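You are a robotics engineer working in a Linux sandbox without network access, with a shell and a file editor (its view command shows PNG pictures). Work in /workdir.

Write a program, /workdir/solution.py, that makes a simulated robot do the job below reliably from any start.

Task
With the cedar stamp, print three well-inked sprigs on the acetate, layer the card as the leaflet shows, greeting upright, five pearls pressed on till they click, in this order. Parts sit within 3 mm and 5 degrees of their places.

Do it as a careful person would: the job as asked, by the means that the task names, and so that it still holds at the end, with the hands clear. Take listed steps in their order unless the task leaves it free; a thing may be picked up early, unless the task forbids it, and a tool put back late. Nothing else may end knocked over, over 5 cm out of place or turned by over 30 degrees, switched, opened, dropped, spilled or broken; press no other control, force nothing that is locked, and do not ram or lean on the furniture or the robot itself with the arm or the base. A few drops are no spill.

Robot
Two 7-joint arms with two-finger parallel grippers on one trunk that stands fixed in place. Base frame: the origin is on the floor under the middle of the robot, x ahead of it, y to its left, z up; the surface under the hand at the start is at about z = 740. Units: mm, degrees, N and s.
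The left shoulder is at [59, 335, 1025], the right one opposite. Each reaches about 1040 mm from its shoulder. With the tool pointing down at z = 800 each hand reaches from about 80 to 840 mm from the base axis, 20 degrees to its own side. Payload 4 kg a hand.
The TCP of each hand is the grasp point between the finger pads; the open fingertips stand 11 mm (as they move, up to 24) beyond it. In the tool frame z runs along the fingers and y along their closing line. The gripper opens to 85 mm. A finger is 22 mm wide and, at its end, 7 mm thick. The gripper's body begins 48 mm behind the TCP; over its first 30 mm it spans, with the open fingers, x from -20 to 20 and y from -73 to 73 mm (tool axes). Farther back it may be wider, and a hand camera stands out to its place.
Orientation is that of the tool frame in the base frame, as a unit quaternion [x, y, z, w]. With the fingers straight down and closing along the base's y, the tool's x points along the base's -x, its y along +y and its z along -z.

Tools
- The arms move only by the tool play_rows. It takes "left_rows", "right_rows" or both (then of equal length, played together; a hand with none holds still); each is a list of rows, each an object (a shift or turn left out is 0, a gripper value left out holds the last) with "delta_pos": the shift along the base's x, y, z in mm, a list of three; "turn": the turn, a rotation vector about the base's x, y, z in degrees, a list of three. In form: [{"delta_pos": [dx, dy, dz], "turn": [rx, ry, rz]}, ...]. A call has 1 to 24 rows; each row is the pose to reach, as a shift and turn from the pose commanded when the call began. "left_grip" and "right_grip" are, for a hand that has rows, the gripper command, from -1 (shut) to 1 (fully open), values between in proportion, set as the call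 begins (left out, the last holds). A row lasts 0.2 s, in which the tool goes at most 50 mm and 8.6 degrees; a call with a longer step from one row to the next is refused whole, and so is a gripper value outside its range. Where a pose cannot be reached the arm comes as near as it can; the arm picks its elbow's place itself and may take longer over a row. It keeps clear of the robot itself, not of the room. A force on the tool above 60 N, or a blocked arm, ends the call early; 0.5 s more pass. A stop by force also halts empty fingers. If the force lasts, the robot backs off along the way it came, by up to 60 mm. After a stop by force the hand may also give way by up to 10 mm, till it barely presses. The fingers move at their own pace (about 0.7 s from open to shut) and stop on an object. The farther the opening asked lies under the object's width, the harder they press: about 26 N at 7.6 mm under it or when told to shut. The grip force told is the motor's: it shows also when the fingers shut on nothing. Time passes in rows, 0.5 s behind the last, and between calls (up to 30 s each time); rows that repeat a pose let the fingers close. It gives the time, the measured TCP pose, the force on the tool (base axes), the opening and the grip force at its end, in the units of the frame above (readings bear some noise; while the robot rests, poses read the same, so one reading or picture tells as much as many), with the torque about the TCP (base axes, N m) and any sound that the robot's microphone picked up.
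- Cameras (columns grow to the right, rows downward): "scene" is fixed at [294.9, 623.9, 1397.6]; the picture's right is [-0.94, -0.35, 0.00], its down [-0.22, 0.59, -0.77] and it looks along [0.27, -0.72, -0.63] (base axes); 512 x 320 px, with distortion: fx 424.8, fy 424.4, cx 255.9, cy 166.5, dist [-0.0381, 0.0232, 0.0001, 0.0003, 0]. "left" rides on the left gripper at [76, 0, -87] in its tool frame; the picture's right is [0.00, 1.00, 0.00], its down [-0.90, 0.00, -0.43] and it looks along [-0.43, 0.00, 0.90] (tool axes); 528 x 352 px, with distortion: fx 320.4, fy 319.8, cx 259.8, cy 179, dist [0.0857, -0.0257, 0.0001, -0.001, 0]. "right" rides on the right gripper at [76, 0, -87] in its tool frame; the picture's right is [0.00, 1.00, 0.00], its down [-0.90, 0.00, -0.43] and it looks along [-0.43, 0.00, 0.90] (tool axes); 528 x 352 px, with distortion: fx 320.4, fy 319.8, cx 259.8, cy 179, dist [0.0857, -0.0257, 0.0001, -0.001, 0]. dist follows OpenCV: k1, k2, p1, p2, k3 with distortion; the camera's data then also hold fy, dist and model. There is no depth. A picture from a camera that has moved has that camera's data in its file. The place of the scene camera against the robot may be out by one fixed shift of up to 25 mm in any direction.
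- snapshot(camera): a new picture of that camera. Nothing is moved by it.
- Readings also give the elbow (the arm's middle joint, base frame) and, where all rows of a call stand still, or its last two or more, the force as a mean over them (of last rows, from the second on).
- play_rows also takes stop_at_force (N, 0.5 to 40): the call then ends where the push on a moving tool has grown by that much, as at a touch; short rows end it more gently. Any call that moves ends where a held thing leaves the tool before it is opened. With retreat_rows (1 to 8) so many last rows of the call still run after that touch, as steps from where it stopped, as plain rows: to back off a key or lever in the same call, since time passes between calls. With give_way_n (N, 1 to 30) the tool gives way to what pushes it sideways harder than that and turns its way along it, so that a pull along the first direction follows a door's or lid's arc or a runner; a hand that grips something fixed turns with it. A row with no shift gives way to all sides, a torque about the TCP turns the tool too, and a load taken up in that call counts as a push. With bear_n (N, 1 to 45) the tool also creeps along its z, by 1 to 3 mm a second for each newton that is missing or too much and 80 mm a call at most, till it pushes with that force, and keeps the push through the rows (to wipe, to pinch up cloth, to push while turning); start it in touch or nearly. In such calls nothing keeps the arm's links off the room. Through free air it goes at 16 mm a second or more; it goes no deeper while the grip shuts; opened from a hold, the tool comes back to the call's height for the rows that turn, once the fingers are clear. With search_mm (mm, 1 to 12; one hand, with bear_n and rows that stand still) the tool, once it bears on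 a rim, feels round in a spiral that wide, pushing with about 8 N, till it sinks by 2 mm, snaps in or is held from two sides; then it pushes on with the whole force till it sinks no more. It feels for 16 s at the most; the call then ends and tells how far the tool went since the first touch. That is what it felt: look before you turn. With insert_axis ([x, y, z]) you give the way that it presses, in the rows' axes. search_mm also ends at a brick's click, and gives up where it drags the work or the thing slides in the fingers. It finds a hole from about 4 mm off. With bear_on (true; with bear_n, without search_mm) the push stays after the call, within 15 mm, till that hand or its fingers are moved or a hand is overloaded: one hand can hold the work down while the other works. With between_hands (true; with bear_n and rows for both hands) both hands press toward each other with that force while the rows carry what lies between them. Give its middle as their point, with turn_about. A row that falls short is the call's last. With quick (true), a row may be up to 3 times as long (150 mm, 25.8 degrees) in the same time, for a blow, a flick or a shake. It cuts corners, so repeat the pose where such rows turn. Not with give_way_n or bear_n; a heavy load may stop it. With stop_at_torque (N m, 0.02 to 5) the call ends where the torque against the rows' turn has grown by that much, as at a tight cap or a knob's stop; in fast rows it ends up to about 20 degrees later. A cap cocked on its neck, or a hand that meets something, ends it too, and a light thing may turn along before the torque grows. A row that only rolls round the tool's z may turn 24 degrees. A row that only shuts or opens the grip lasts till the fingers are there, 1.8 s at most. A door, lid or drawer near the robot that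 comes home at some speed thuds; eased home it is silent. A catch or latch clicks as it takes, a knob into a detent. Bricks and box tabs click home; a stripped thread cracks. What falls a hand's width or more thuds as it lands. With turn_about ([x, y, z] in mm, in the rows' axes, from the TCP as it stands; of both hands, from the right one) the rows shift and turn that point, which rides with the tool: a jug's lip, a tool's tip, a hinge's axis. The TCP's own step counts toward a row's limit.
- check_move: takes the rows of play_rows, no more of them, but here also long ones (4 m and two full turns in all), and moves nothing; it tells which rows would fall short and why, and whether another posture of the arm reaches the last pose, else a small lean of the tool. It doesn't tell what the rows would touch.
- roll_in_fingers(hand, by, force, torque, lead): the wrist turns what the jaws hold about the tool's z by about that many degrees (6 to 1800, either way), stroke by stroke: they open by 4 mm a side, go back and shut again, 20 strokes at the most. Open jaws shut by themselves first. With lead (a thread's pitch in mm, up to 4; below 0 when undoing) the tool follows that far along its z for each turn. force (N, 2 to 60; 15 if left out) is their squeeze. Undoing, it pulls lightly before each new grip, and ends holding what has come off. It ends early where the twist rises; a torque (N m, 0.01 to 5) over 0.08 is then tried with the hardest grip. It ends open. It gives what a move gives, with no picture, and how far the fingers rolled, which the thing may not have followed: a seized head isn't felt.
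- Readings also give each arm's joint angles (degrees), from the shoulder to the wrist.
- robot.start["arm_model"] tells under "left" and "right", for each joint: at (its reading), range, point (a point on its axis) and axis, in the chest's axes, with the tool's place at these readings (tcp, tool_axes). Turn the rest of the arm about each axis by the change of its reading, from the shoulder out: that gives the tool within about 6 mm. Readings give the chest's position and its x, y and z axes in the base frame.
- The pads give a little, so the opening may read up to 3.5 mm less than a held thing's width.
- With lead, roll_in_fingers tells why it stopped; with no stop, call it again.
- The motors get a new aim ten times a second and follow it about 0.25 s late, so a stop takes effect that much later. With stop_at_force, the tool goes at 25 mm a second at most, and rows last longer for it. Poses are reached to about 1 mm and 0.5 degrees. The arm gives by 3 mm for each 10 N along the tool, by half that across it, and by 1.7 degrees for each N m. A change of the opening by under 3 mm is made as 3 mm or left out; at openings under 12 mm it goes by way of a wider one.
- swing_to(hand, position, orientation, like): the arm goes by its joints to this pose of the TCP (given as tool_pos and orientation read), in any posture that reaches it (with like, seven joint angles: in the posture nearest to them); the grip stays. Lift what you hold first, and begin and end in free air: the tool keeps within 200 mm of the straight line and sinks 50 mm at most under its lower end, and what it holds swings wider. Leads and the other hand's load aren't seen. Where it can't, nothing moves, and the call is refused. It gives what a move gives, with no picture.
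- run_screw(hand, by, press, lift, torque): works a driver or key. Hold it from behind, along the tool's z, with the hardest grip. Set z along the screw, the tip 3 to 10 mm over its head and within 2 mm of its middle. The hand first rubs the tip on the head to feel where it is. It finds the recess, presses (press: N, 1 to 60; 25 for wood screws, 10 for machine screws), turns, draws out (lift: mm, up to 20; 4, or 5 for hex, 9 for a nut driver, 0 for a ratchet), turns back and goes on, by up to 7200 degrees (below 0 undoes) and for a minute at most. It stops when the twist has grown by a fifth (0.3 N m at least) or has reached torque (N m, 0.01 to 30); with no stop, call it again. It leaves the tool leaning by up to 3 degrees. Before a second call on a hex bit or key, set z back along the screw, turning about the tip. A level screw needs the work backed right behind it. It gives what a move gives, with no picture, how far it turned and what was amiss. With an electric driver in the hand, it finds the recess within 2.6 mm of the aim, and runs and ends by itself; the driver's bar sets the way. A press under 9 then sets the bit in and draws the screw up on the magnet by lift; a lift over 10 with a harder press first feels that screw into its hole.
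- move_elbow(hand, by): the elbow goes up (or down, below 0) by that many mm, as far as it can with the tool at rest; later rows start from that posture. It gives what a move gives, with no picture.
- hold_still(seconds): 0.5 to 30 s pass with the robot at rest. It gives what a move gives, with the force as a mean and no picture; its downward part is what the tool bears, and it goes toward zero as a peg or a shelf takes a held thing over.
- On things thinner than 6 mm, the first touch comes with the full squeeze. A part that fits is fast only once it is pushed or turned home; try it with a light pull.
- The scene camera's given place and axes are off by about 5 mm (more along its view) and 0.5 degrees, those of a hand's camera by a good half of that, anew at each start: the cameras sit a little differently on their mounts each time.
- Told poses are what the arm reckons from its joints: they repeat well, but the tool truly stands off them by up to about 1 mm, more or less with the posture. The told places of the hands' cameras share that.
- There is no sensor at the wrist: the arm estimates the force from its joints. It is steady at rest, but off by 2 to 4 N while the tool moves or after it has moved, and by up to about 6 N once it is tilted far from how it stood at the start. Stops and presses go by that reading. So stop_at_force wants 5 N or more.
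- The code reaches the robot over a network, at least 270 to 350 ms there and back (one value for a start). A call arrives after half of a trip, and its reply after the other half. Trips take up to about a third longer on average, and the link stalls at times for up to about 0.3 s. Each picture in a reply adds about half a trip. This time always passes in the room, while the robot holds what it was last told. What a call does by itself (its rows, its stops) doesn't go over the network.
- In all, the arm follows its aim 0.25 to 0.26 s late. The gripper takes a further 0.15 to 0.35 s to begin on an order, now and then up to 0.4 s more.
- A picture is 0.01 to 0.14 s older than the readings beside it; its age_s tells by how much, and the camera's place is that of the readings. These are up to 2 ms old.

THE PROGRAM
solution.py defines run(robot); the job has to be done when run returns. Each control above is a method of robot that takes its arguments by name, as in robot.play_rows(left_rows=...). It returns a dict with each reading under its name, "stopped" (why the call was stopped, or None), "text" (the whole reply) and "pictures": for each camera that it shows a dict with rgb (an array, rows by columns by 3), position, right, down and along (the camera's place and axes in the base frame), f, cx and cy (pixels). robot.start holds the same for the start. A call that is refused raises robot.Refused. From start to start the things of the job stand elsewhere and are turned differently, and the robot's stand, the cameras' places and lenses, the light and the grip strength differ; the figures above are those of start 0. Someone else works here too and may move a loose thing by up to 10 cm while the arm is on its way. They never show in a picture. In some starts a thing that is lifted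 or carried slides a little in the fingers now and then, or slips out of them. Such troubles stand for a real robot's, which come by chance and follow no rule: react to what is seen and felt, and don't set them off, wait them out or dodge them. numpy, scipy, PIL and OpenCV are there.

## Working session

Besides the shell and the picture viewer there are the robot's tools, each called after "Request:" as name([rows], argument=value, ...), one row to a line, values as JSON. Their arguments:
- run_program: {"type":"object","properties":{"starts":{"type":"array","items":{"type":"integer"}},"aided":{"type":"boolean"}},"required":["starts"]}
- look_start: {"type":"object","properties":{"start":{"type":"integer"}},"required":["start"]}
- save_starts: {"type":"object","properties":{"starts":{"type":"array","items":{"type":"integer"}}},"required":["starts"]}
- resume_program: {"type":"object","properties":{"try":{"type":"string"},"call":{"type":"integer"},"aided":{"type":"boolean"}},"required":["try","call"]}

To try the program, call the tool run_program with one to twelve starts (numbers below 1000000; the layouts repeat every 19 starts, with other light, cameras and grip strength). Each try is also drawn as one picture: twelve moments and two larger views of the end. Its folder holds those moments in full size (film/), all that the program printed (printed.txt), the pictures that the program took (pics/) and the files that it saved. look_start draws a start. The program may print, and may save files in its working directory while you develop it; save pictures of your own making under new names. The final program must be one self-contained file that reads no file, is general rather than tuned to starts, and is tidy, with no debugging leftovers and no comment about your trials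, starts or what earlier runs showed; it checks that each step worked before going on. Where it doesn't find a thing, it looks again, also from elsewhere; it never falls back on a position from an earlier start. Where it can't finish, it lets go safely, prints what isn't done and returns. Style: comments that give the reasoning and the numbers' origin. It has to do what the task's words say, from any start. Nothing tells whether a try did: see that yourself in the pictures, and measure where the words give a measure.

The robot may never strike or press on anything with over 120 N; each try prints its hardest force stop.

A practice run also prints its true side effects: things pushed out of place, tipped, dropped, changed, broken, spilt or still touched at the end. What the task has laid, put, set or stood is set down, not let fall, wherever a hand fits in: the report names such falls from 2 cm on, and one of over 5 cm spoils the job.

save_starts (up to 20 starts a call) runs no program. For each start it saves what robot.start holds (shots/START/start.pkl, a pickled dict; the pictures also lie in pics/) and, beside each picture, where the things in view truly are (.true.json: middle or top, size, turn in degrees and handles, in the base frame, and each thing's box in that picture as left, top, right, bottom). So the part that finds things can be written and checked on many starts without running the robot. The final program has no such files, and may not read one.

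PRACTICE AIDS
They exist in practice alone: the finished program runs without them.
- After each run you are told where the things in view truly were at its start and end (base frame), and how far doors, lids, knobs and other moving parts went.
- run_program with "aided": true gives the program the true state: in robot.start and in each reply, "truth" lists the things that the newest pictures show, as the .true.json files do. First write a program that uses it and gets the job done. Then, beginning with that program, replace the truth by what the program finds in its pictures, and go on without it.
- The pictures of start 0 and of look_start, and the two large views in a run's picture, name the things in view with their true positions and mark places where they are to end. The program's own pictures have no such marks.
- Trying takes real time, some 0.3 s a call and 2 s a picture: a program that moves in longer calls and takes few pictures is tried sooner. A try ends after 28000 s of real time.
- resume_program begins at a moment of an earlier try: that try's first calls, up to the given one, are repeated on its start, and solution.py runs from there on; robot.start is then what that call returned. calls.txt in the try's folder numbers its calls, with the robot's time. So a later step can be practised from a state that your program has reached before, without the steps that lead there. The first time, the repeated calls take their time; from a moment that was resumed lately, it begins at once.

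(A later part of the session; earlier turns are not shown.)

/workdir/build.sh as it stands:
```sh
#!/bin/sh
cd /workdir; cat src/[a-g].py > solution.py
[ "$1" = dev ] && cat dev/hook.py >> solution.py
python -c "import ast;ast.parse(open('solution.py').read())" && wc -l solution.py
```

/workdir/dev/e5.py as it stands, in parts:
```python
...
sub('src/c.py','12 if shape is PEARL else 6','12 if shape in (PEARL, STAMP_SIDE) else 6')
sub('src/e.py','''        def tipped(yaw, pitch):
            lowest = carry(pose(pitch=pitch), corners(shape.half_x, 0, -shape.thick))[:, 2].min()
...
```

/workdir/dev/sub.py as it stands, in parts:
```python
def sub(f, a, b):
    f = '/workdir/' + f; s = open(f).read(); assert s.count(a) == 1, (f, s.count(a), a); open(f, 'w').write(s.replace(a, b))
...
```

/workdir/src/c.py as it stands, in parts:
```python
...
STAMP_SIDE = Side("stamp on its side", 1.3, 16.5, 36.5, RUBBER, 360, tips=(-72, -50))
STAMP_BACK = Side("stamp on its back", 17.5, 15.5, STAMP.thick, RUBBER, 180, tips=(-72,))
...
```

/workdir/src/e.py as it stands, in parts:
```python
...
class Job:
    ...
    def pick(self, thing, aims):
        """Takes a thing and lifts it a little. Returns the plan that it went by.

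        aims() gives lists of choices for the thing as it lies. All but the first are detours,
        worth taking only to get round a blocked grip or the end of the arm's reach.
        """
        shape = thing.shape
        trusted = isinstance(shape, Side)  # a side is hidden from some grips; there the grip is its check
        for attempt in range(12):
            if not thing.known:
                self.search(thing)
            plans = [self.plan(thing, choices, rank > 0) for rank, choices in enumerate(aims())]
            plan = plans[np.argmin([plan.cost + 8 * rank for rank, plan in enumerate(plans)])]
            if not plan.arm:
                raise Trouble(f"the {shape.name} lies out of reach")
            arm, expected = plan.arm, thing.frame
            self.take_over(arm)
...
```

Request:
run_program(starts=[6], aided=true)

```text
start 6: the program ran to its end; ended at 1676 s after 695 calls; force stops 0; side effects: none; picture: runs/076_start6/film.png
truly, at the start (base frame, mm): cedar stamp middle [670.0, 265.0, 758.0], turned -90.0 degrees; framed acetate window middle [540.0, 210.0, 750.0], turned -90.0 degrees; red ribbon band middle [660.0, -190.0, 757.0], turned -90.0 degrees; green spacer band middle [738.0, -190.0, 757.0], turned -90.0 degrees; gold card frame middle [540.0, -190.0, 757.0], turned -90.0 degrees; cream greeting band middle [495.0, 10.0, 757.0], turned -90.0 degrees; white holly band middle [742.0, 10.0, 761.0], turned -90.0 degrees; large red pearl middle [740.0, 140.0, 754.0], turned -90.0 degrees; large red pearl middle [675.0, 140.0, 754.0], turned -90.0 degrees; large red pearl middle [740.0, 198.0, 754.0], turned -90.0 degrees; large red pearl middle [675.0, 198.0, 754.0], turned -90.0 degrees; large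 red pearl middle [740.0, 256.0, 754.0], turned -90.0 degrees; music paper card back middle [620.0, 10.0, 764.0], turned -90.0 degrees; card project board middle [620.0, 10.0, 755.0], turned -90.0 degrees; green ink pad middle [565.0, 390.0, 748.0], turned -90.0 degrees
truly, at the end (base frame, mm): cedar stamp middle [670.0, 265.0, 758.0], turned -90.0 degrees; framed acetate window middle [540.0, 210.0, 750.0], turned -90.0 degrees; red ribbon band middle [647.0, -121.0, 760.0], turned 177.0 degrees; green spacer band middle [702.0, -43.0, 751.0], turned -101.0 degrees; gold card frame middle [540.0, -190.0, 757.0], turned -90.0 degrees; cream greeting band middle [495.0, 10.0, 757.0], turned 89.0 degrees; white holly band middle [743.0, 10.0, 761.0], turned -91.0 degrees; large red pearl middle [740.0, 140.0, 754.0], turned -90.0 degrees; large red pearl middle [675.0, 140.0, 754.0], turned -90.0 degrees; large red pearl middle [740.0, 198.0, 754.0], turned -90.0 degrees; large red pearl middle [675.0, 198.0, 754.0], turned -90.0 degrees; large red pearl middle [740.0, 256.0, 754.0], turned -90.0 degrees; red napkin middle [564.0, -445.0, 757.0], its own corners [[629.0, -348.0, 745.0], [587.0, -414.0, 740.0], [487.0, -540.0, 741.0], [609.0, -433.0, 778.0]], 28% lying open; folded cream t-shirt middle [773.0, -443.0, 771.0], turned -89.0 degrees; folded cream t-shirt middle [766.0, -438.0, 750.0], turned -91.0 degrees
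```

```bash
cd /workdir; grep -v '  \.\|look ' runs/076_start6/dev.log | cut -c1-230 | tail -90
```

```text
[74 t176] pick greeting band left cost 0.0 open 35.0 hold [ -0.08  -0.16 -19.53 -90.03   0.24  -0.08] sq 20.5 goal 
[80 t193] TAKER 4.0 31.4
[89 t216] put_down PUT DOWN [580.25 113.44 769.2  -95.14   0.     0.  ]
[89 t216] STAGED greeting band TRUE [580.0, 115.0, 757.0] y265.0 t90 z[746.0, 769.0]
[93 t223] spot greeting band on its edge True [579.53 114.35 768.49 -95.15  -0.     0.6 ] m0.97 s1.00 TRUE [580.0, 115.0, 757.0] y265.0 t90 z[746.0, 769.0]
[93 t223] search SEARCHED greeting band on its edge
[95 t227] spot greeting band on its edge True [580.17 114.16 768.65 -95.    -0.    -0.2 ] m1.00 s1.00 TRUE [580.0, 115.0, 757.0] y265.0 t90 z[746.0, 769.0]
[97 t231] look_closer greeting band on its edge True [580.02 114.16 768.75 -95.01   0.     0.  ] m1.00 s1.00 TRUE [580.0, 115.0, 757.0] y265.0 t90 z[746.0, 769.0]
[101 t238] close_on => True
[102 t240] pick greeting band on its edge left cost 9.9 open 16.0 hold [  0.47   0.08 -16.35  89.92   0.     0.  ] sq 30.6 goal [610.     9.36 773.27 179.86  22.     0.  ]
[108 t253] put_down PUT DOWN [610.     9.36 773.27 179.86  22.     0.  ]
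[108 t253] tip_over TIPPED greeting band on its edge TRUE [604.0, 11.0, 753.0] y180.0 t180 z[751.0, 755.0]
[111 t256] AFTER TRUE [604.0, 11.0, 753.0] y180.0 t180 z[751.0, 755.0]
[112 t256] spot blank band True [604.56  10.24 753.88  -0.11  -2.39   0.75] m1.00 s1.00 TRUE [604.0, 11.0, 753.0] y180.0 t180 z[751.0, 755.0]
[112 t256] FACE blank band
[114 t267] spot blank band True [604.34   9.74 754.84  -0.04   0.22   0.38] m0.94 s1.00 TRUE [604.0, 11.0, 753.0] y180.0 t180 z[751.0, 755.0]
[116 t271] look_closer blank band True [604.44  10.41 754.16  -0.05   0.     0.  ] m1.00 s1.00 TRUE [604.0, 11.0, 753.0] y180.0 t180 z[751.0, 755.0]
[119 t277] close_on => True
[120 t279] pick blank band left cost 1.0 open 35.0 hold [  0.4    0.29 -21.14 -89.88   0.08   0.24] sq 20.3 goal [494.81   9.82 757.49  -0.53   0.11   0.64]
[127 t291] put_down PUT DOWN [494.81   9.82 757.49  -0.53   0.11   0.64]
[127 t291] RECOVERED greeting band
[131 t299] spot red band True [ 660.76 -191.15  759.82   -0.25    0.11   -0.26] m1.00 s1.00 TRUE [660.0, -190.0, 757.0] y0.0 t0 z[755.0, 760.0]
[133 t302] look_closer red band True [ 660.76 -191.09  759.83   -0.27    0.      0.  ] m0.98 s1.00 TRUE [660.0, -190.0, 757.0] y0.0 t0 z[755.0, 760.0]
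[136 t308] close_on => True
[137 t310] pick red band right cost 0.0 open 54.0 hold [  0.17  -0.47 -17.47  90.14   0.08   0.4 ] sq 21.1 goal 
[143 t328] TAKER 4.7 32.4
[151 t346] put_down PUT DOWN [639.74 -95.71 788.2  -88.14   0.     0.  ]
[151 t346] STAGED red band TRUE [647.0, -121.0, 760.0] y267.0 t169 z[746.0, 774.0]
[186 t432] spot red band on its edge True [629.82 -81.54 789.99 -87.3    0.02  -0.21] m0.88 s1.00 TRUE [647.0, -121.0, 760.0] y267.0 t169 z[746.0, 774.0]
[186 t432] search SEARCHED red band on its edge
[190 t443] spot red band on its edge False [629.82 -81.54 789.99 -87.3    0.02  -0.21] m0.00 s0.68 TRUE [647.0, -121.0, 760.0] y267.0 t169 z[746.0, 774.0]
[192 t448] look_closer red band on its edge False [629.82 -81.54 789.99 -87.3    0.02  -0.21] m0.00 s1.00 TRUE [647.0, -121.0, 760.0] y267.0 t169 z[746.0, 774.0]
[196 t456] close_on => False
[231 t548] spot red band on its edge True [635.37 -82.37 788.52 -87.43   0.02  -0.34] m0.89 s1.00 TRUE [647.0, -121.0, 760.0] y267.0 t169 z[746.0, 774.0]
[231 t548] search SEARCHED red band on its edge
[235 t560] spot red band on its edge False [635.37 -82.37 788.52 -87.43   0.02  -0.34] m0.00 s0.86 TRUE [647.0, -121.0, 760.0] y267.0 t169 z[746.0, 774.0]
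[237 t566] look_closer red band on its edge False [635.37 -82.37 788.52 -87.43   0.02  -0.34] m0.00 s1.00 TRUE [647.0, -121.0, 760.0] y267.0 t169 z[746.0, 774.0]
[241 t574] close_on => False
[276 t661] spot red band on its edge True [641.32 -82.21 788.37 -87.45   0.02  -0.24] m0.88 s1.00 TRUE [647.0, -121.0, 760.0] y267.0 t169 z[746.0, 774.0]
[276 t661] search SEARCHED red band on its edge
[280 t673] spot red band on its edge False [641.32 -82.21 788.37 -87.45   0.02  -0.24] m0.00 s0.68 TRUE [647.0, -121.0, 760.0] y267.0 t169 z[746.0, 774.0]
[282 t678] look_closer red band on its edge False [641.32 -82.21 788.37 -87.45   0.02  -0.24] m0.00 s1.00 TRUE [647.0, -121.0, 760.0] y267.0 t169 z[746.0, 774.0]
[287 t687] close_on => False
[322 t774] spot red band on its edge True [641.51 -83.27 787.11 -87.31   0.02   0.01] m0.82 s1.00 TRUE [647.0, -121.0, 760.0] y267.0 t169 z[746.0, 774.0]
[322 t774] search SEARCHED red band on its edge
[326 t785] spot red band on its edge False [641.51 -83.27 787.11 -87.31   0.02   0.01] m0.02 s0.75 TRUE [647.0, -121.0, 760.0] y267.0 t169 z[746.0, 774.0]
[328 t790] look_closer red band on its edge False [641.51 -83.27 787.11 -87.31   0.02   0.01] m0.00 s1.00 TRUE [647.0, -121.0, 760.0] y267.0 t169 z[746.0, 774.0]
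[332 t798] close_on => False
[367 t885] spot red band on its edge True [641.77 -83.22 786.88 -87.39   0.02  -0.24] m0.86 s1.00 TRUE [647.0, -121.0, 760.0] y267.0 t169 z[746.0, 774.0]
[367 t885] search SEARCHED red band on its edge
[371 t897] spot red band on its edge False [641.77 -83.22 786.88 -87.39   0.02  -0.24] m0.00 s0.66 TRUE [647.0, -121.0, 760.0] y267.0 t169 z[746.0, 774.0]
[373 t903] look_closer red band on its edge False [641.77 -83.22 786.88 -87.39   0.02  -0.24] m0.00 s1.00 TRUE [647.0, -121.0, 760.0] y267.0 t169 z[746.0, 774.0]
[377 t911] close_on => False
[412 t997] spot red band on its edge True [635.38 -82.49 788.33 -87.39   0.02  -0.26] m0.87 s1.00 TRUE [647.0, -121.0, 760.0] y267.0 t169 z[746.0, 774.0]
[412 t997] search SEARCHED red band on its edge
[416 t1008] spot red band on its edge False [635.38 -82.49 788.33 -87.39   0.02  -0.26] m0.00 s0.84 TRUE [647.0, -121.0, 760.0] y267.0 t169 z[746.0, 774.0]
[418 t1014] look_closer red band on its edge False [635.38 -82.49 788.33 -87.39   0.02  -0.26] m0.00 s1.00 TRUE [647.0, -121.0, 760.0] y267.0 t169 z[746.0, 774.0]
[422 t1022] close_on => False
[457 t1110] spot red band on its edge True [635.84 -83.85 786.9  -87.55   0.02  -0.36] m0.84 s1.00 TRUE [647.0, -121.0, 760.0] y267.0 t169 z[746.0, 774.0]
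[457 t1110] search SEARCHED red band on its edge
[461 t1122] spot red band on its edge False [635.84 -83.85 786.9  -87.55   0.02  -0.36] m0.00 s0.83 TRUE [647.0, -121.0, 760.0] y267.0 t169 z[746.0, 774.0]
[463 t1127] look_closer red band on its edge False [635.84 -83.85 786.9  -87.55   0.02  -0.36] m0.00 s1.00 TRUE [647.0, -121.0, 760.0] y267.0 t169 z[746.0, 774.0]
[467 t1135] close_on => False
[502 t1216] spot red band on its edge True [630.2  -82.25 789.31 -87.37   0.02  -0.24] m0.87 s1.00 TRUE [647.0, -121.0, 760.0] y267.0 t169 z[746.0, 774.0]
[502 t1216] search SEARCHED red band on its edge
[506 t1228] spot red band on its edge False [630.2  -82.25 789.31 -87.37   0.02  -0.24] m0.00 s0.71 TRUE [647.0, -121.0, 760.0] y267.0 t169 z[746.0, 774.0]
[508 t1233] look_closer red band on its edge False [630.2  -82.25 789.31 -87.37   0.02  -0.24] m0.00 s1.00 TRUE [647.0, -121.0, 760.0] y267.0 t169 z[746.0, 774.0]
[512 t1241] close_on => False
[547 t1326] spot red band on its edge True [636.11 -84.12 786.58 -87.4    0.02  -0.25] m0.87 s1.00 TRUE [647.0, -121.0, 760.0] y267.0 t169 z[746.0, 774.0]
[547 t1326] search SEARCHED red band on its edge
[551 t1337] spot red band on its edge False [636.11 -84.12 786.58 -87.4    0.02  -0.25] m0.00 s0.84 TRUE [647.0, -121.0, 760.0] y267.0 t169 z[746.0, 774.0]
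[553 t1342] look_closer red band on its edge False [636.11 -84.12 786.58 -87.4    0.02  -0.25] m0.00 s1.00 TRUE [647.0, -121.0, 760.0] y267.0 t169 z[746.0, 774.0]
[557 t1350] close_on => False
[592 t1434] spot red band on its edge True [636.85 -84.6  785.35 -87.41   0.02  -0.25] m0.89 s1.00 TRUE [647.0, -121.0, 760.0] y267.0 t169 z[746.0, 774.0]
[592 t1434] search SEARCHED red band on its edge
[596 t1444] spot red band on its edge False [636.85 -84.6  785.35 -87.41   0.02  -0.25] m0.00 s0.63 TRUE [647.0, -121.0, 760.0] y267.0 t169 z[746.0, 774.0]
[598 t1449] look_closer red band on its edge False [636.85 -84.6  785.35 -87.41   0.02  -0.25] m0.00 s1.00 TRUE [647.0, -121.0, 760.0] y267.0 t169 z[746.0, 774.0]
[602 t1457] close_on => False
[637 t1540] spot red band on its edge True [642.28 -82.3  788.27 -87.61   0.02  -0.46] m0.87 s1.00 TRUE [647.0, -121.0, 760.0] y267.0 t169 z[746.0, 774.0]
[637 t1540] search SEARCHED red band on its edge
[641 t1551] spot red band on its edge False [642.28 -82.3  788.27 -87.61   0.02  -0.46] m0.00 s0.74 TRUE [647.0, -121.0, 760.0] y267.0 t169 z[746.0, 774.0]
[643 t1556] look_closer red band on its edge False [642.28 -82.3  788.27 -87.61   0.02  -0.46] m0.00 s1.00 TRUE [647.0, -121.0, 760.0] y267.0 t169 z[746.0, 774.0]
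[648 t1564] close_on => False
[683 t1646] spot red band on its edge True [635.58 -82.53 788.22 -87.55   0.02  -0.34] m0.87 s1.00 TRUE [647.0, -121.0, 760.0] y267.0 t169 z[746.0, 774.0]
[683 t1646] search SEARCHED red band on its edge
[687 t1658] spot red band on its edge False [635.58 -82.53 788.22 -87.55   0.02  -0.34] m0.00 s0.68 TRUE [647.0, -121.0, 760.0] y267.0 t169 z[746.0, 774.0]
[689 t1663] look_closer red band on its edge False [635.58 -82.53 788.22 -87.55   0.02  -0.34] m0.00 s1.00 TRUE [647.0, -121.0, 760.0] y267.0 t169 z[746.0, 774.0]
[693 t1671] close_on => False
[694 t1672] NOT RECOVERED the red band on its edge could not be gripped
[695 t1676] END cpu 181.727421652
```

View /workdir/runs/076_start6/film.png

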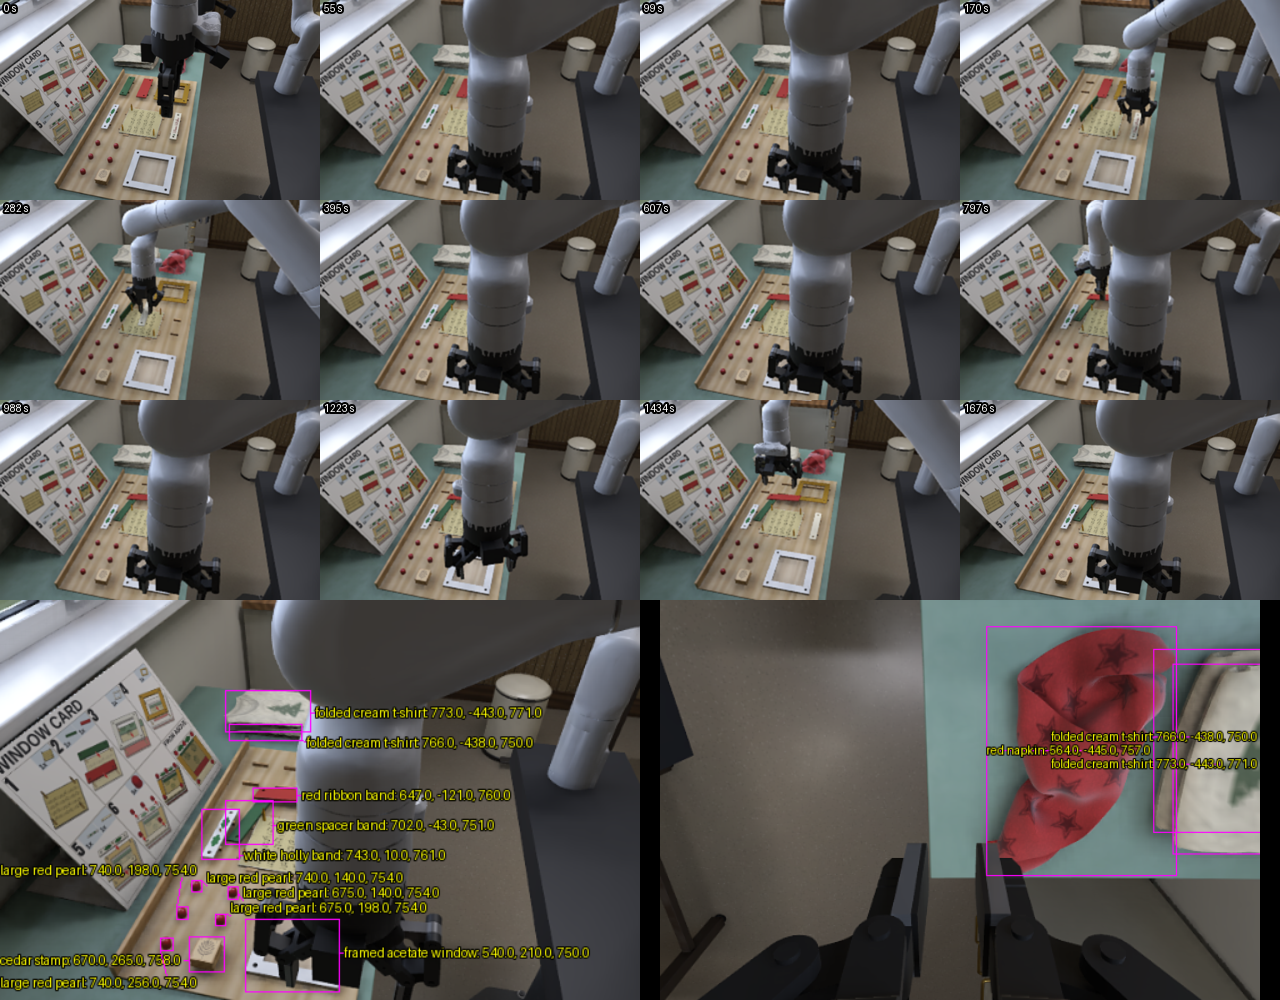

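```bash
cd /workdir; grep -v 'look ' runs/076_start6/dev.log | cut -c1-250 | sed -n '/pick green/,/pick greeting band/p' | head -60
```

```text
[50 t115] pick green band right cost 0.6 open 42.0 hold [  0.66   0.12 -18.35  89.75  -0.08   0.08] sq 20.0 goal 
[51 t117]   . r 6  [738.2, -190.7, 941.0] F [0.8, 0.6, 1.1] w 30.1 19.9 J7 78.2 
[52 t121]   . r 14  [500.2, -0.6, 980.0] F [-0.3, 0.2, -1.3] w 30.1 19.8 J7 17.7 
[53 t125]   . l 14 {'left_grip': -0.3411764705882353} [457.2, 85.0, 1035.8] F [-0.3, -0.8, -1.7] w 27.9 0.1 J7 21.6 
[54 t130]   . l 22 {'stop_at_force': 6} [456.2, 39.4, 989.8] F [-1.1, 0.2, -1.6] w 27.9 0.1 J7 24.9 
[55 t132]   . l 2 {'stop_at_force': 6} [456.3, 36.0, 986.7] F [-0.8, -0.2, -1.1] w 27.9 0.1 J7 25.2 
[56 t133]   . l 1 {'left_grip': -1.0} [456.4, 36.3, 986.6] F [-1.1, 0.0, -1.1] w 5.3 31.7 J7 25.1 
[56 t133] TAKER 5.3 31.7
[57 t135]   . r 1 {'right_grip': 0.2705882352941176} [500.3, -0.6, 980.3] F [0.3, 0.8, -0.3] w 53.9 0.0 J7 17.8 
[58 t136]   . r 3  [500.5, -49.3, 1029.1] F [-1.3, 1.4, -1.4] w 53.9 0.0 J7 15.4 
[59 t140]   . r 14  [450.1, -411.0, 999.8] F [0.7, 0.4, 0.2] w 53.9 0.0 J7 99.9 
[60 t144]   . l 14  [674.0, -79.2, 858.8] F [2.5, -1.8, 0.7] w 4.7 32.6 J7 -110.2 ['left hand out of reach, approached as far as the arm can: row 13 (row 13: joint 4 at its end (1 is at the shoulder); short by 13.0 mm and 4.0 degrees)']
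[60 t144] NOT RECOVERED the left arm cannot get to [702. -94. 844.]
[61 t149]   . l 22 {'stop_at_force': 6} [674.4, -79.6, 815.4] F [-1.8, 0.0, 0.8] w 4.7 33.2 J7 -103.4 
[62 t152]   . l 14 {'stop_at_force': 6} [673.9, -79.5, 801.0] F [-1.6, 0.3, 1.2] w 4.7 32.5 J7 -102.4 ["stopped in row 11 (left hand): the force on the tool changed by as much as was asked; the commanded pose now lies on the row's line, as far along 
[63 t154]   . l 1 {'left_grip': -0.6705882352941177} [673.4, -79.0, 801.2] F [-0.4, -0.3, 0.4] w 13.9 0.1 J7 -102.1 
[64 t155]   . l 4  [673.2, -79.1, 856.7] F [-0.5, -0.7, 0.1] w 13.9 0.0 J7 -107.9 
[65 t161]   . l 22  [459.4, 389.1, 993.9] F [0.0, -0.5, -0.4] w 13.9 0.1 J7 97.7 
[66 t162]   . l 1  [450.0, 409.4, 999.7] F [1.0, -1.4, -0.2] w 13.9 0.0 J7 107.7 
[67 t165]   . l 13 {'left_grip': -0.17647058823529416} [495.1, 9.9, 831.4] F [-0.4, -0.8, 1.8] w 34.7 0.0 J7 60.9 
[68 t165] spot greeting band True [495.26   9.45 758.32  -0.19   0.     0.64] m1.00 s1.00 TRUE [495.0, 10.0, 757.0] y0.0 t0 z[755.0, 759.0]
[69 t169]   . l 13 {'stop_at_force': 6} [495.7, 9.4, 793.8] F [-1.5, -1.1, 1.8] w 34.7 0.0 J7 60.9 
[70 t169] look_closer greeting band True [495.05   9.45 758.77  -0.19   0.     0.  ] m0.99 s1.00 TRUE [495.0, 10.0, 757.0] y0.0 t0 z[755.0, 759.0]
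[71 t171]   . l 2 {'stop_at_force': 6} [495.3, 8.9, 788.1] F [-1.0, -1.2, 0.1] w 34.7 0.1 J7 61.6 
[72 t173]   . l 7 {'stop_at_force': 6} [494.9, 10.0, 778.3] F [-2.8, -0.5, 0.0] w 34.7 0.0 J7 61.4 
[73 t175]   . l 1 {'left_grip': -0.595798319327731} [494.8, 9.5, 778.3] F [-3.0, -0.4, 0.1] w 22.9 20.7 J7 61.3 
[73 t175] close_on => True
[74 t176]   . l 3  [494.4, 9.5, 790.1] F [-0.3, -1.2, -0.5] w 22.9 20.5 J7 61.1 
[74 t176] pick greeting band left cost 0.0 open 35.0 hold [ -0.08  -0.16 -19.53 -90.03   0.24  -0.08] sq 20.5 goal 
```

```bash
cd /workdir/dev; python - <<'E'
from sub import sub
sub('src/e.py', """        trusted = isinstance(shape, Side)  # a side is hidden from some grips; there the grip is its check
""", """        trusted = shape in (STAMP_SIDE, STAMP_BACK)  # hidden from some grips; there the grip is the check
""")
E
cd ..; diff -u src_v072/e.py src/e.py; diff -u src_v072/d.py src/d.py;  diff -u src_v072/c.py src/c.py; diff -u src_v072/b.py src/b.py
```

```text
--- src_v072/e.py	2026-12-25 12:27:21.647855049 +0000
+++ src/e.py	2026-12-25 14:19:31.469916263 +0000
@@ -53,10 +53,13 @@
             x, y, _ = carry(pose(yaw=yaw), (aside, 0, 0))  # the pads are wider than it, which tells beside a wall
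             by_ends = toppled and yaw % 180 > 0
             yield x - FLANK_MIDDLE * by_ends, y, yaw, shape.width, abs(aside) / 2 + by_ends
-    elif shape is STAMP:
+    elif shape is STAMP or shape is STAMP_BACK:
         for yaw in (0, 180):
-            yield 0, 0, yaw, 2 * shape.half_y, 0
-            yield 0, 0, yaw + 90, 2 * shape.half_x, 1
+            yield 0, 0, yaw, 2 * STAMP.half_y, 0
+            yield 0, 0, yaw + 90, 2 * STAMP.half_x, 1
+    elif shape is STAMP_SIDE:  # by the block's ends, whichever pair those are
+        for yaw in (0, 180):
+            yield 12, 0, yaw, 37, 0
     else:  # across a band, or across one of a frame's four rims; at the middle it hangs level
         middle = (shape.half_x + shape.window) / 2 if shape.window else 0
         alongs = (0, -9, 9, -20, 20, -32, 32, -50, 50, -62, 62)[:3 if not makeshift else 7 if shape.window else None]
@@ -75,8 +78,10 @@
     """
     toppled, rough = tilt > 60, makeshift and shape.holes
     # The tips over the underside: clear of the window's rim when printing, of the top bands
-    # under a pearl, and of the film. Other layers are covered over their whole edge.
-    lift = 0.5 if toppled else {STAMP: 12, PEARL: 2, WINDOW: 2.3}.get(shape, -0.5)
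+    # under a pearl, and of the film. Other layers are covered over their whole edge, and of
+    # a band that stands on edge, the top 8 mm.
+    lifts = {STAMP: 12, STAMP_BACK: 9, STAMP_SIDE: 19, PEARL: 2, WINDOW: 2.3}
+    lift = 0.5 if toppled else lifts.get(shape, -0.5 if shape.holes else shape.thick - 8)
     rolls = range(-tilt, tilt + 1, 5) if rough else (0,)
     leans = range(-40, 41, 8) if rough else range(-24, 25, 4)
     grips, spans, costs = [], [], []
@@ -252,10 +257,15 @@
 
     def may_be(self, thing, picture, fit):
         """It must not be another of its kind, nor drawn on the leaflet, which stands from 40 mm
-        behind the board. A blank band, or a poor likeness of a pearl, counts only near where one fell."""
+        behind the board. What has little to tell it by counts only near where the thing fell, and a
+        side must stand free, or it is the flank of something else."""
+        if isinstance(thing.shape, Side):
+            beside = carry(fit.frame, corners(7, 0, 0))
+            if (beside[:, 2] - self.floor(beside, self.others(thing))).min() < 10:
+                return False
         middle = pose(z=-thing.shape.thick / 2)  # those of two pearls that touch are 16 mm apart
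         others = [other.frame @ middle for other in self.others(thing) if other.shape is thing.shape]
-        vague = thing.shape is BLANK or thing.shape is PEARL and fit.match < 0.72
+        vague = thing.shape is BLANK or isinstance(thing.shape, Side) or thing.shape is PEARL and fit.match < 0.72
         return (all(gap(picture.at_height(fit.frame @ middle, other[2, 3]), other)[0] > 12 for other in others)
                 and (thing is self.card or (inv(self.board) @ fit.frame)[0, 3] < BOARD[2] + 40)
                 and not (vague and gap(fit.frame, thing.frame)[0] > 150))
@@ -348,7 +358,8 @@
         # A roll must bring the hand nearer to upright, or one tip would stay above the edge.
         costs = np.where(abs(hands[:, 2, 1]) < abs(grips[:, :2, 1] @ frame[2, :2]) + 0.02, costs, np.inf)
         # The fingers come down 6 mm off its sides, or 2.5 mm where there is no room for that.
-        openings, skyline = np.array([spans + 12, spans + 5]), self.skyline(thing)
+        # The stamp's length is less sure when it lies on its side.
+        openings, skyline = np.array([spans + 12, spans + 5]) + 7 * (thing.shape is STAMP_SIDE), self.skyline(thing)
         crowding = np.array([self.crowding(skyline, hands, opening) + rank for rank, opening in enumerate(openings)])
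         best = Plan(np.inf)
         for arm in self.arms:
@@ -447,6 +458,7 @@
         worth taking only to get round a blocked grip or the end of the arm's reach.
         """
         shape = thing.shape
+        trusted = shape in (STAMP_SIDE, STAMP_BACK)  # hidden from some grips; there the grip is the check
         for attempt in range(12):
             if not thing.known:
                 self.search(thing)
@@ -461,21 +473,23 @@
             if thing.toppled and attempt > 2:  # from some sides it looks upright, so it is not judged anew for ever
                 self.look_closer(thing, pictures)
             else:
-                thing.known = self.spot(thing, pictures[0], 0.45)
+                thing.known = self.spot(thing, pictures[0], 0.45) or trusted
             if not thing.known or (np.array(gap(expected, thing.frame)) > (10, 25 if thing.toppled else 10)).any():
                 continue
-            if plan.cost > BLOCKED / 2 and shape is not PEARL and self.push_clear(thing, min(plan.cost, BLOCKED)):
+            slides = shape.holes or shape is STAMP
+            if plan.cost > BLOCKED / 2 and slides and self.push_clear(thing, min(plan.cost, BLOCKED)):
                 continue
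             if shape.holes and shape is not BLANK and tilt_of(thing.frame) > 35 and attempt < 5:
                 self.flatten(thing, plan)
                 continue
             free = arm.lower(shifted(thing.frame @ plan.grip, z=min(shape.thick + 12, 20)), 3)
-            if free and self.look_closer(thing, pictures + [arm.look()]) and self.close_on(thing, plan):
+            if free and (self.look_closer(thing, pictures + [arm.look()]) or trusted) and self.close_on(thing, plan):
                 arm.rise(12, 4)
                 return plan
             if thing.known:
                 tips = [(0, side * (plan.opening / 2 + 4), -tip_length(plan.opening)) for side in (-1, 1)]
                 self.snags.extend(carry(thing.frame @ plan.grip, tips))
+            thing.known &= not trusted
             arm.rise(HOVER)
         raise Trouble(f"the {shape.name} could not be gripped")
 
@@ -511,6 +525,67 @@
         arm.rise(HOVER)
         thing.frame = frame
 
+    def set_right(self, thing):
+        """A fallen thing that is nowhere to be seen may show another of its faces."""
+        for shape in other_faces(thing.shape) if thing.fallen else ():
+            face = Thing(shape, thing.frame, fallen=True)
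+            try:
+                if shape is BLANK:
+                    self.turn_over(face)
+                else:
+                    self.tip_over(thing, face)
+            except Lost:
+                continue
+            except Dropped as trouble:
+                print(trouble)
+            thing.frame = pose(*face.frame[:3, 3], yaw_of(thing.frame))
+            return
+        raise Lost(f"the {thing.shape.name} is nowhere to be seen")
+
+    def tip_over(self, thing, side):
+        """Takes a thing as it lies, and sets it down in a free place, tipped past its balance."""
+        shape, place = side.shape, shifted(self.spare_place(thing), z=-thing.shape.thick)
+        if thing.shape in (GREEN_BAND, RED_BAND):  # their own places are rails; the card is flat and still free
+            place = self.card.frame @ pose(-10)
+
+        def choices(pitch):
+            lowest = carry(pose(pitch=pitch), corners(shape.half_x, 0, -shape.thick))[:, 2].min()
+            return [[levelled(place) @ pose(0, 0, -lowest, yaw, pitch) @ pose(yaw=turn)]
+                    for yaw in range(0, 360, 30 if thing.shape is STAMP else 180)
+                    for turn in range(0, 360, shape.period)]
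+
+        plan = self.pick(side, lambda: [[], *map(choices, shape.tips)])
+        self.put_down(plan.arm, plan.goals[0])
+
+    def turn_over(self, blank):
+        """A band that has landed face down is held up between the arms. The other hand takes
+        it from the other side, a finger's width further along, and lays it down face up."""
+        giver = self.pick(blank, lambda: [[], [[]]]).arm
+        taker = next(arm for arm in self.arms if arm is not giver)
+        lean = np.degrees(np.arctan(giver.hold[2, 1] / giver.hold[0, 1]))  # of the band in the fingers
+        giver.rise(120, 25)
+        giver.travel(MEETING @ pose(yaw=giver.side * 90, pitch=90 + lean), 0)
+        face = giver.pose @ giver.hold @ pose(z=-BLANK.thick, pitch=180)
+        along = carry(inv(giver.hold), (0, 0, -tip_length(giver.opening)))[1]
+        target = MEETING @ pose(yaw=taker.side * 90, pitch=90)
+        target[:3, 3] = carry(face, (0, along - np.copysign(36, along), -BLANK.thick / 2))
+        # The tips go 10 mm past its middle, which allows for a slant and for both arms' errors.
+        target = target @ pose(z=tip_length(BLANK.width) - 10)
+        taker.travel(target @ pose(z=60), 0, BLANK.width + 24)
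+        taker.lower(target, 3)
+        if taker.take(giver.opening, LAYER_SQUEEZE / self.strength):
+            taker.held, taker.hold = blank, inv(taker.pose) @ face
+            holder, idle = taker, giver
+        else:
+            holder, idle = giver, taker
+        idle.held = None
+        idle.grip(BLANK.width + 24)
+        idle.move(idle.pose @ pose(z=60))
+        idle.park()
+        gone = self.thing(WINDOW if holder.side > 0 else GOLD_FRAME)  # its place, on that arm's side, is free by now
+        hand = levelled(gone.home) @ pose(z=tip_length(BLANK.width) - gone.shape.thick, yaw=holder.side * 90)
+        self.put_down(holder, hand @ pose(-holder.hold[0, 3]) @ holder.hold)
+
     def give_up(self):
         """Sets down whatever is held, right where it is, and takes the hands away."""
         for arm in self.arms:
@@ -559,6 +634,8 @@
                     return
             except Dropped as trouble:
                 print(trouble)
+            except Lost:
+                self.set_right(stamp)
         raise Trouble("the stamp could not be brought to print")
 
     def learn_label(self, arm):
@@ -664,43 +741,9 @@
             except Dropped as trouble:
                 print(trouble)
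             except Lost:
-                if not (thing.fallen and shape.marks):
-                    raise
-                with contextlib.suppress(Dropped):
-                    self.turn_over(thing)
+                self.set_right(thing)
         raise Trouble(f"the {shape.name} does not go down on its pegs")
 
-    def turn_over(self, band):
-        """A band that has landed face down is held up between the arms. The other hand takes
-        it from the other side, a finger's width further along, and lays it down face up."""
-        blank = Thing(BLANK, band.frame, fallen=True)
-        giver = self.pick(blank, lambda: [[], [[]]]).arm
-        taker = next(arm for arm in self.arms if arm is not giver)
-        lean = np.degrees(np.arctan(giver.hold[2, 1] / giver.hold[0, 1]))  # of the band in the fingers
-        giver.rise(120, 25)
-        giver.travel(MEETING @ pose(yaw=giver.side * 90, pitch=90 + lean), 0)
-        face = giver.pose @ giver.hold @ pose(z=-BLANK.thick, pitch=180)
-        along = carry(inv(giver.hold), (0, 0, -tip_length(giver.opening)))[1]
-        target = MEETING @ pose(yaw=taker.side * 90, pitch=90)
-        target[:3, 3] = carry(face, (0, along - np.copysign(36, along), -BLANK.thick / 2))
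-        # The tips go 10 mm past its middle, which allows for a slant and for both arms' errors.
-        target = target @ pose(z=tip_length(BLANK.width) - 10)
-        taker.travel(target @ pose(z=60), 0, BLANK.width + 24)
-        taker.lower(target, 3)
-        if taker.take(giver.opening, LAYER_SQUEEZE / self.strength):
-            taker.held, taker.hold = band, inv(taker.pose) @ face
-            holder, idle = taker, giver
-        else:
-            holder, idle = giver, taker
-        idle.held = None
-        idle.grip(BLANK.width + 24)
-        idle.move(idle.pose @ pose(z=60))
-        idle.park()
-        gone = self.thing(WINDOW if holder.side > 0 else GOLD_FRAME)  # its place, on that arm's side, is free by now
-        hand = levelled(gone.home) @ pose(z=tip_length(BLANK.width) - gone.shape.thick, yaw=holder.side * 90)
-        self.put_down(holder, hand @ pose(-holder.hold[0, 3]) @ holder.hold)
-        band.frame = (band if holder is taker else blank).frame
-
     def thread(self, arm, x, level):
         """Lowers the held layer over its pegs. A hole that is more than its play off catches on
         the peg's shoulder; the layer is then lifted, measured again and tried a little aside."""
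--- src_v072/d.py	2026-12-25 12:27:21.647760655 +0000
+++ src/d.py	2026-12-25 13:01:46.185516063 +0000
@@ -76,7 +76,7 @@
         self.read(reply)
         if self.held and self.squeeze < 3:  # sliding or falling? The fingers need a second to tell.
             self.read(self.robot.hold_still(seconds=1))
-        if self.held and (self.opening < 4 or self.squeeze < 3):
+        if self.held and (self.opening < 1.5 or self.squeeze < 3):
             thing = self.held
             thing.known, thing.fallen = False, True
             self.let_go()
--- src_v072/c.py	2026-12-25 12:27:21.647815932 +0000
+++ src/c.py	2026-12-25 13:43:21.484068658 +0000
@@ -17,6 +17,9 @@
 WHITE = (-0.15, 2), (-0.22, 0.0), (-0.5, -0.07)
 PAPER = (-0.5, 0.4), (-0.16, -0.035), (-0.01, 0.18)
 DARK = (-4, -0.6), (-0.7, 0.1), (-0.6, 0.6)
+RUBBER = (-2, 0.5), (0.16, 3), (-1, 0.2)  # this and the next two are the stamp's layers
+FOAM = (-1.2, 0.3), (-0.2, 0.17), (-0.6, -0.09)
+BLOCK = (-0.8, 0.7), (-0.08, 0.18), (-0.09, 0.3)
 UP = np.array([0.0, 0.0, 1.0])
 
 
@@ -119,6 +122,12 @@
                                arc_outline(middle, PEARL_RADIUS, crown, np.cross(ray, crown), 85, 18)])
 
 
+@dataclass(frozen=True)
+class Side(Slab):
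+    """What shows of a thing that has landed on a side, or on its back."""
+    tips: tuple = ()  # pitches, the better first, from which it falls over when it is let go
+
+
 def holes_at(x):
     return (x, 56), (x, -56)
 
@@ -139,6 +148,19 @@
 # A toppled pearl, dome towards -x, in a level frame on top of the middle of its flank.
 FLANK_MIDDLE = 3  # from the middle of its length
 ON_ITS_SIDE = pose(-FLANK_MIDDLE, 0, -PEARL_RADIUS, pitch=-90) @ pose(z=PEARL_RADIUS)
+# The rubber's edge, with the block towards +x, at the mean of its sizes on a long and a short
+# side; and the rubber's face. The stamp is balanced at 55 to 60 degrees from flat.
+STAMP_SIDE = Side("stamp on its side", 1.3, 16.5, 36.5, RUBBER, 360, tips=(-72, -50))
+STAMP_BACK = Side("stamp on its back", 17.5, 15.5, STAMP.thick, RUBBER, 180, tips=(-72,))
+
+
+def other_faces(shape):
+    """How else a thing may look after a fall. A band on its edge is balanced at 10 degrees."""
+    if shape is STAMP:
+        return [STAMP_SIDE, STAMP_BACK]
+    edge = Side(f"{shape.name} on its edge", shape.thick / 2, shape.half_y, 2 * shape.half_x, shape.colour, 180,
+                tips=(22,))
+    return [] if shape.window else [BLANK, edge] if shape.marks else [edge]
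 
 
 @dataclass(eq=False)
@@ -363,7 +385,7 @@
         points = grid(14, 14, 1)  # within the top at any turn
         drawings = [(yaw, -sprig(carry(pose(yaw=-yaw), points), 0.9)) for yaw in range(0, 360, 6)]
         return 1, [(yaw, detail(drawn, np.ones_like(drawn), 0.3, 2.5)) for yaw, drawn in drawings]
-    step = 1 if shape is PEARL else 2
+    step = 1 if shape is PEARL or shape is STAMP_SIDE else 2
     radius = np.hypot(shape.half_x, shape.half_y) + 10
     turned = []
     for yaw in range(0, min(shape.period, 180), 3):
@@ -413,6 +435,9 @@
 
     if shape is BLANK:
         return patch(0, 0, 6, 40)[:, 1].std() < 0.02
+    if shape is STAMP_SIDE:  # beside the rubber lies grey foam, and then the wood
+        return all(likeness(patch(x, 0, half, 12), colour).mean() > 0.5
+                   for x, half, colour in ((2.4, 0.5, FOAM), (12, 5, BLOCK)))
     for x, y, half_x, half_y, channel, least in shape.marks:
         plain = np.median(np.vstack([patch(side, y, 0.5, half_y + 4) for side in (-9, 9)]), 0)
         if not (patch(x, y, half_x, half_y).mean(0) - plain)[channel] / least >= 1:
@@ -456,6 +481,9 @@
     elif shape is PAD:  # black on black: its edges do not show its height
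         fit, least = fit_outline(pictures, shape, guess, [8, 8, 0.5, 0.3, 0.3, 5], (5, 3, 2)), 0.6
         fit.match *= colour_share(picture, shape, carry(fit.frame, grid(shape.half_x - 3, shape.half_y - 3, 3)))
+    elif isinstance(shape, Side):  # too narrow to show a lean
+        fit, least = fit_outline(pictures, shape, guess, [4, 6, 3, 3, 0.3, 5], (4, 2, 1.5, 1)), 0.65
+        fit.match *= colour_share(picture, shape, carry(fit.frame, grid(shape.half_x - 1, shape.half_y - 3, 1))) > 0.4
     else:
         fit = fit_outline(pictures, shape, guess, [8, 8, 10, 8, 8, 5] if fallen else [8, 8, 6, 3, 3, 5])
     return fit if fit.match > least and fit.seen > seen and marks_shown(picture, shape, fit.frame) else None
@@ -473,6 +501,10 @@
         for x, y in itertools.product((0, -4, 4), repeat=2):
             yield shifted(picture.at_height(rough, floor + shape.thick), x, y)
         return
+    if isinstance(shape, Side):  # its flank has the same colour, and draws the rough place aside
+        for x, y, turn in itertools.product((0, -5, 5), (0, -5, 5), range(0, shape.period, 180)):
+            yield picture.at_height(rough, floor + shape.thick) @ pose(x, y, 0, turn)
+        return
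     ways = [pose()]  # their z lifts the guess along the line of sight
     if fallen:  # on top of something, or on an edge of it
         leans = (0, 0), (0, 14), (0, -14), (14, 0), (-14, 0)
@@ -492,7 +524,7 @@
     """
     shape = thing.shape
     height = floor(thing.frame[:3, 3]) + (PEARL_RADIUS if shape is PEARL else shape.thick + 3)
-    for rough in candidates(picture, shape, height, 12 if shape is PEARL else 6):
+    for rough in candidates(picture, shape, height, 12 if shape in (PEARL, STAMP_SIDE) else 6):
         fits = []
         for guess in guesses(picture, shape, rough, floor(rough[:3, 3]), thing.fallen):
             fits += filter(None, [refine([picture], shape, guess, seen, thing.fallen)])
```

```bash
cd /workdir; ./build.sh; awk 'length>120' solution.py; (cd dev; python unused.py); rm -rf src_v077; cp -r src src_v077; grep -n "pickle\|open(\|_st\[" solution.py
```

```text
1839 solution.py
outline {'eye'}
undefined set()
```

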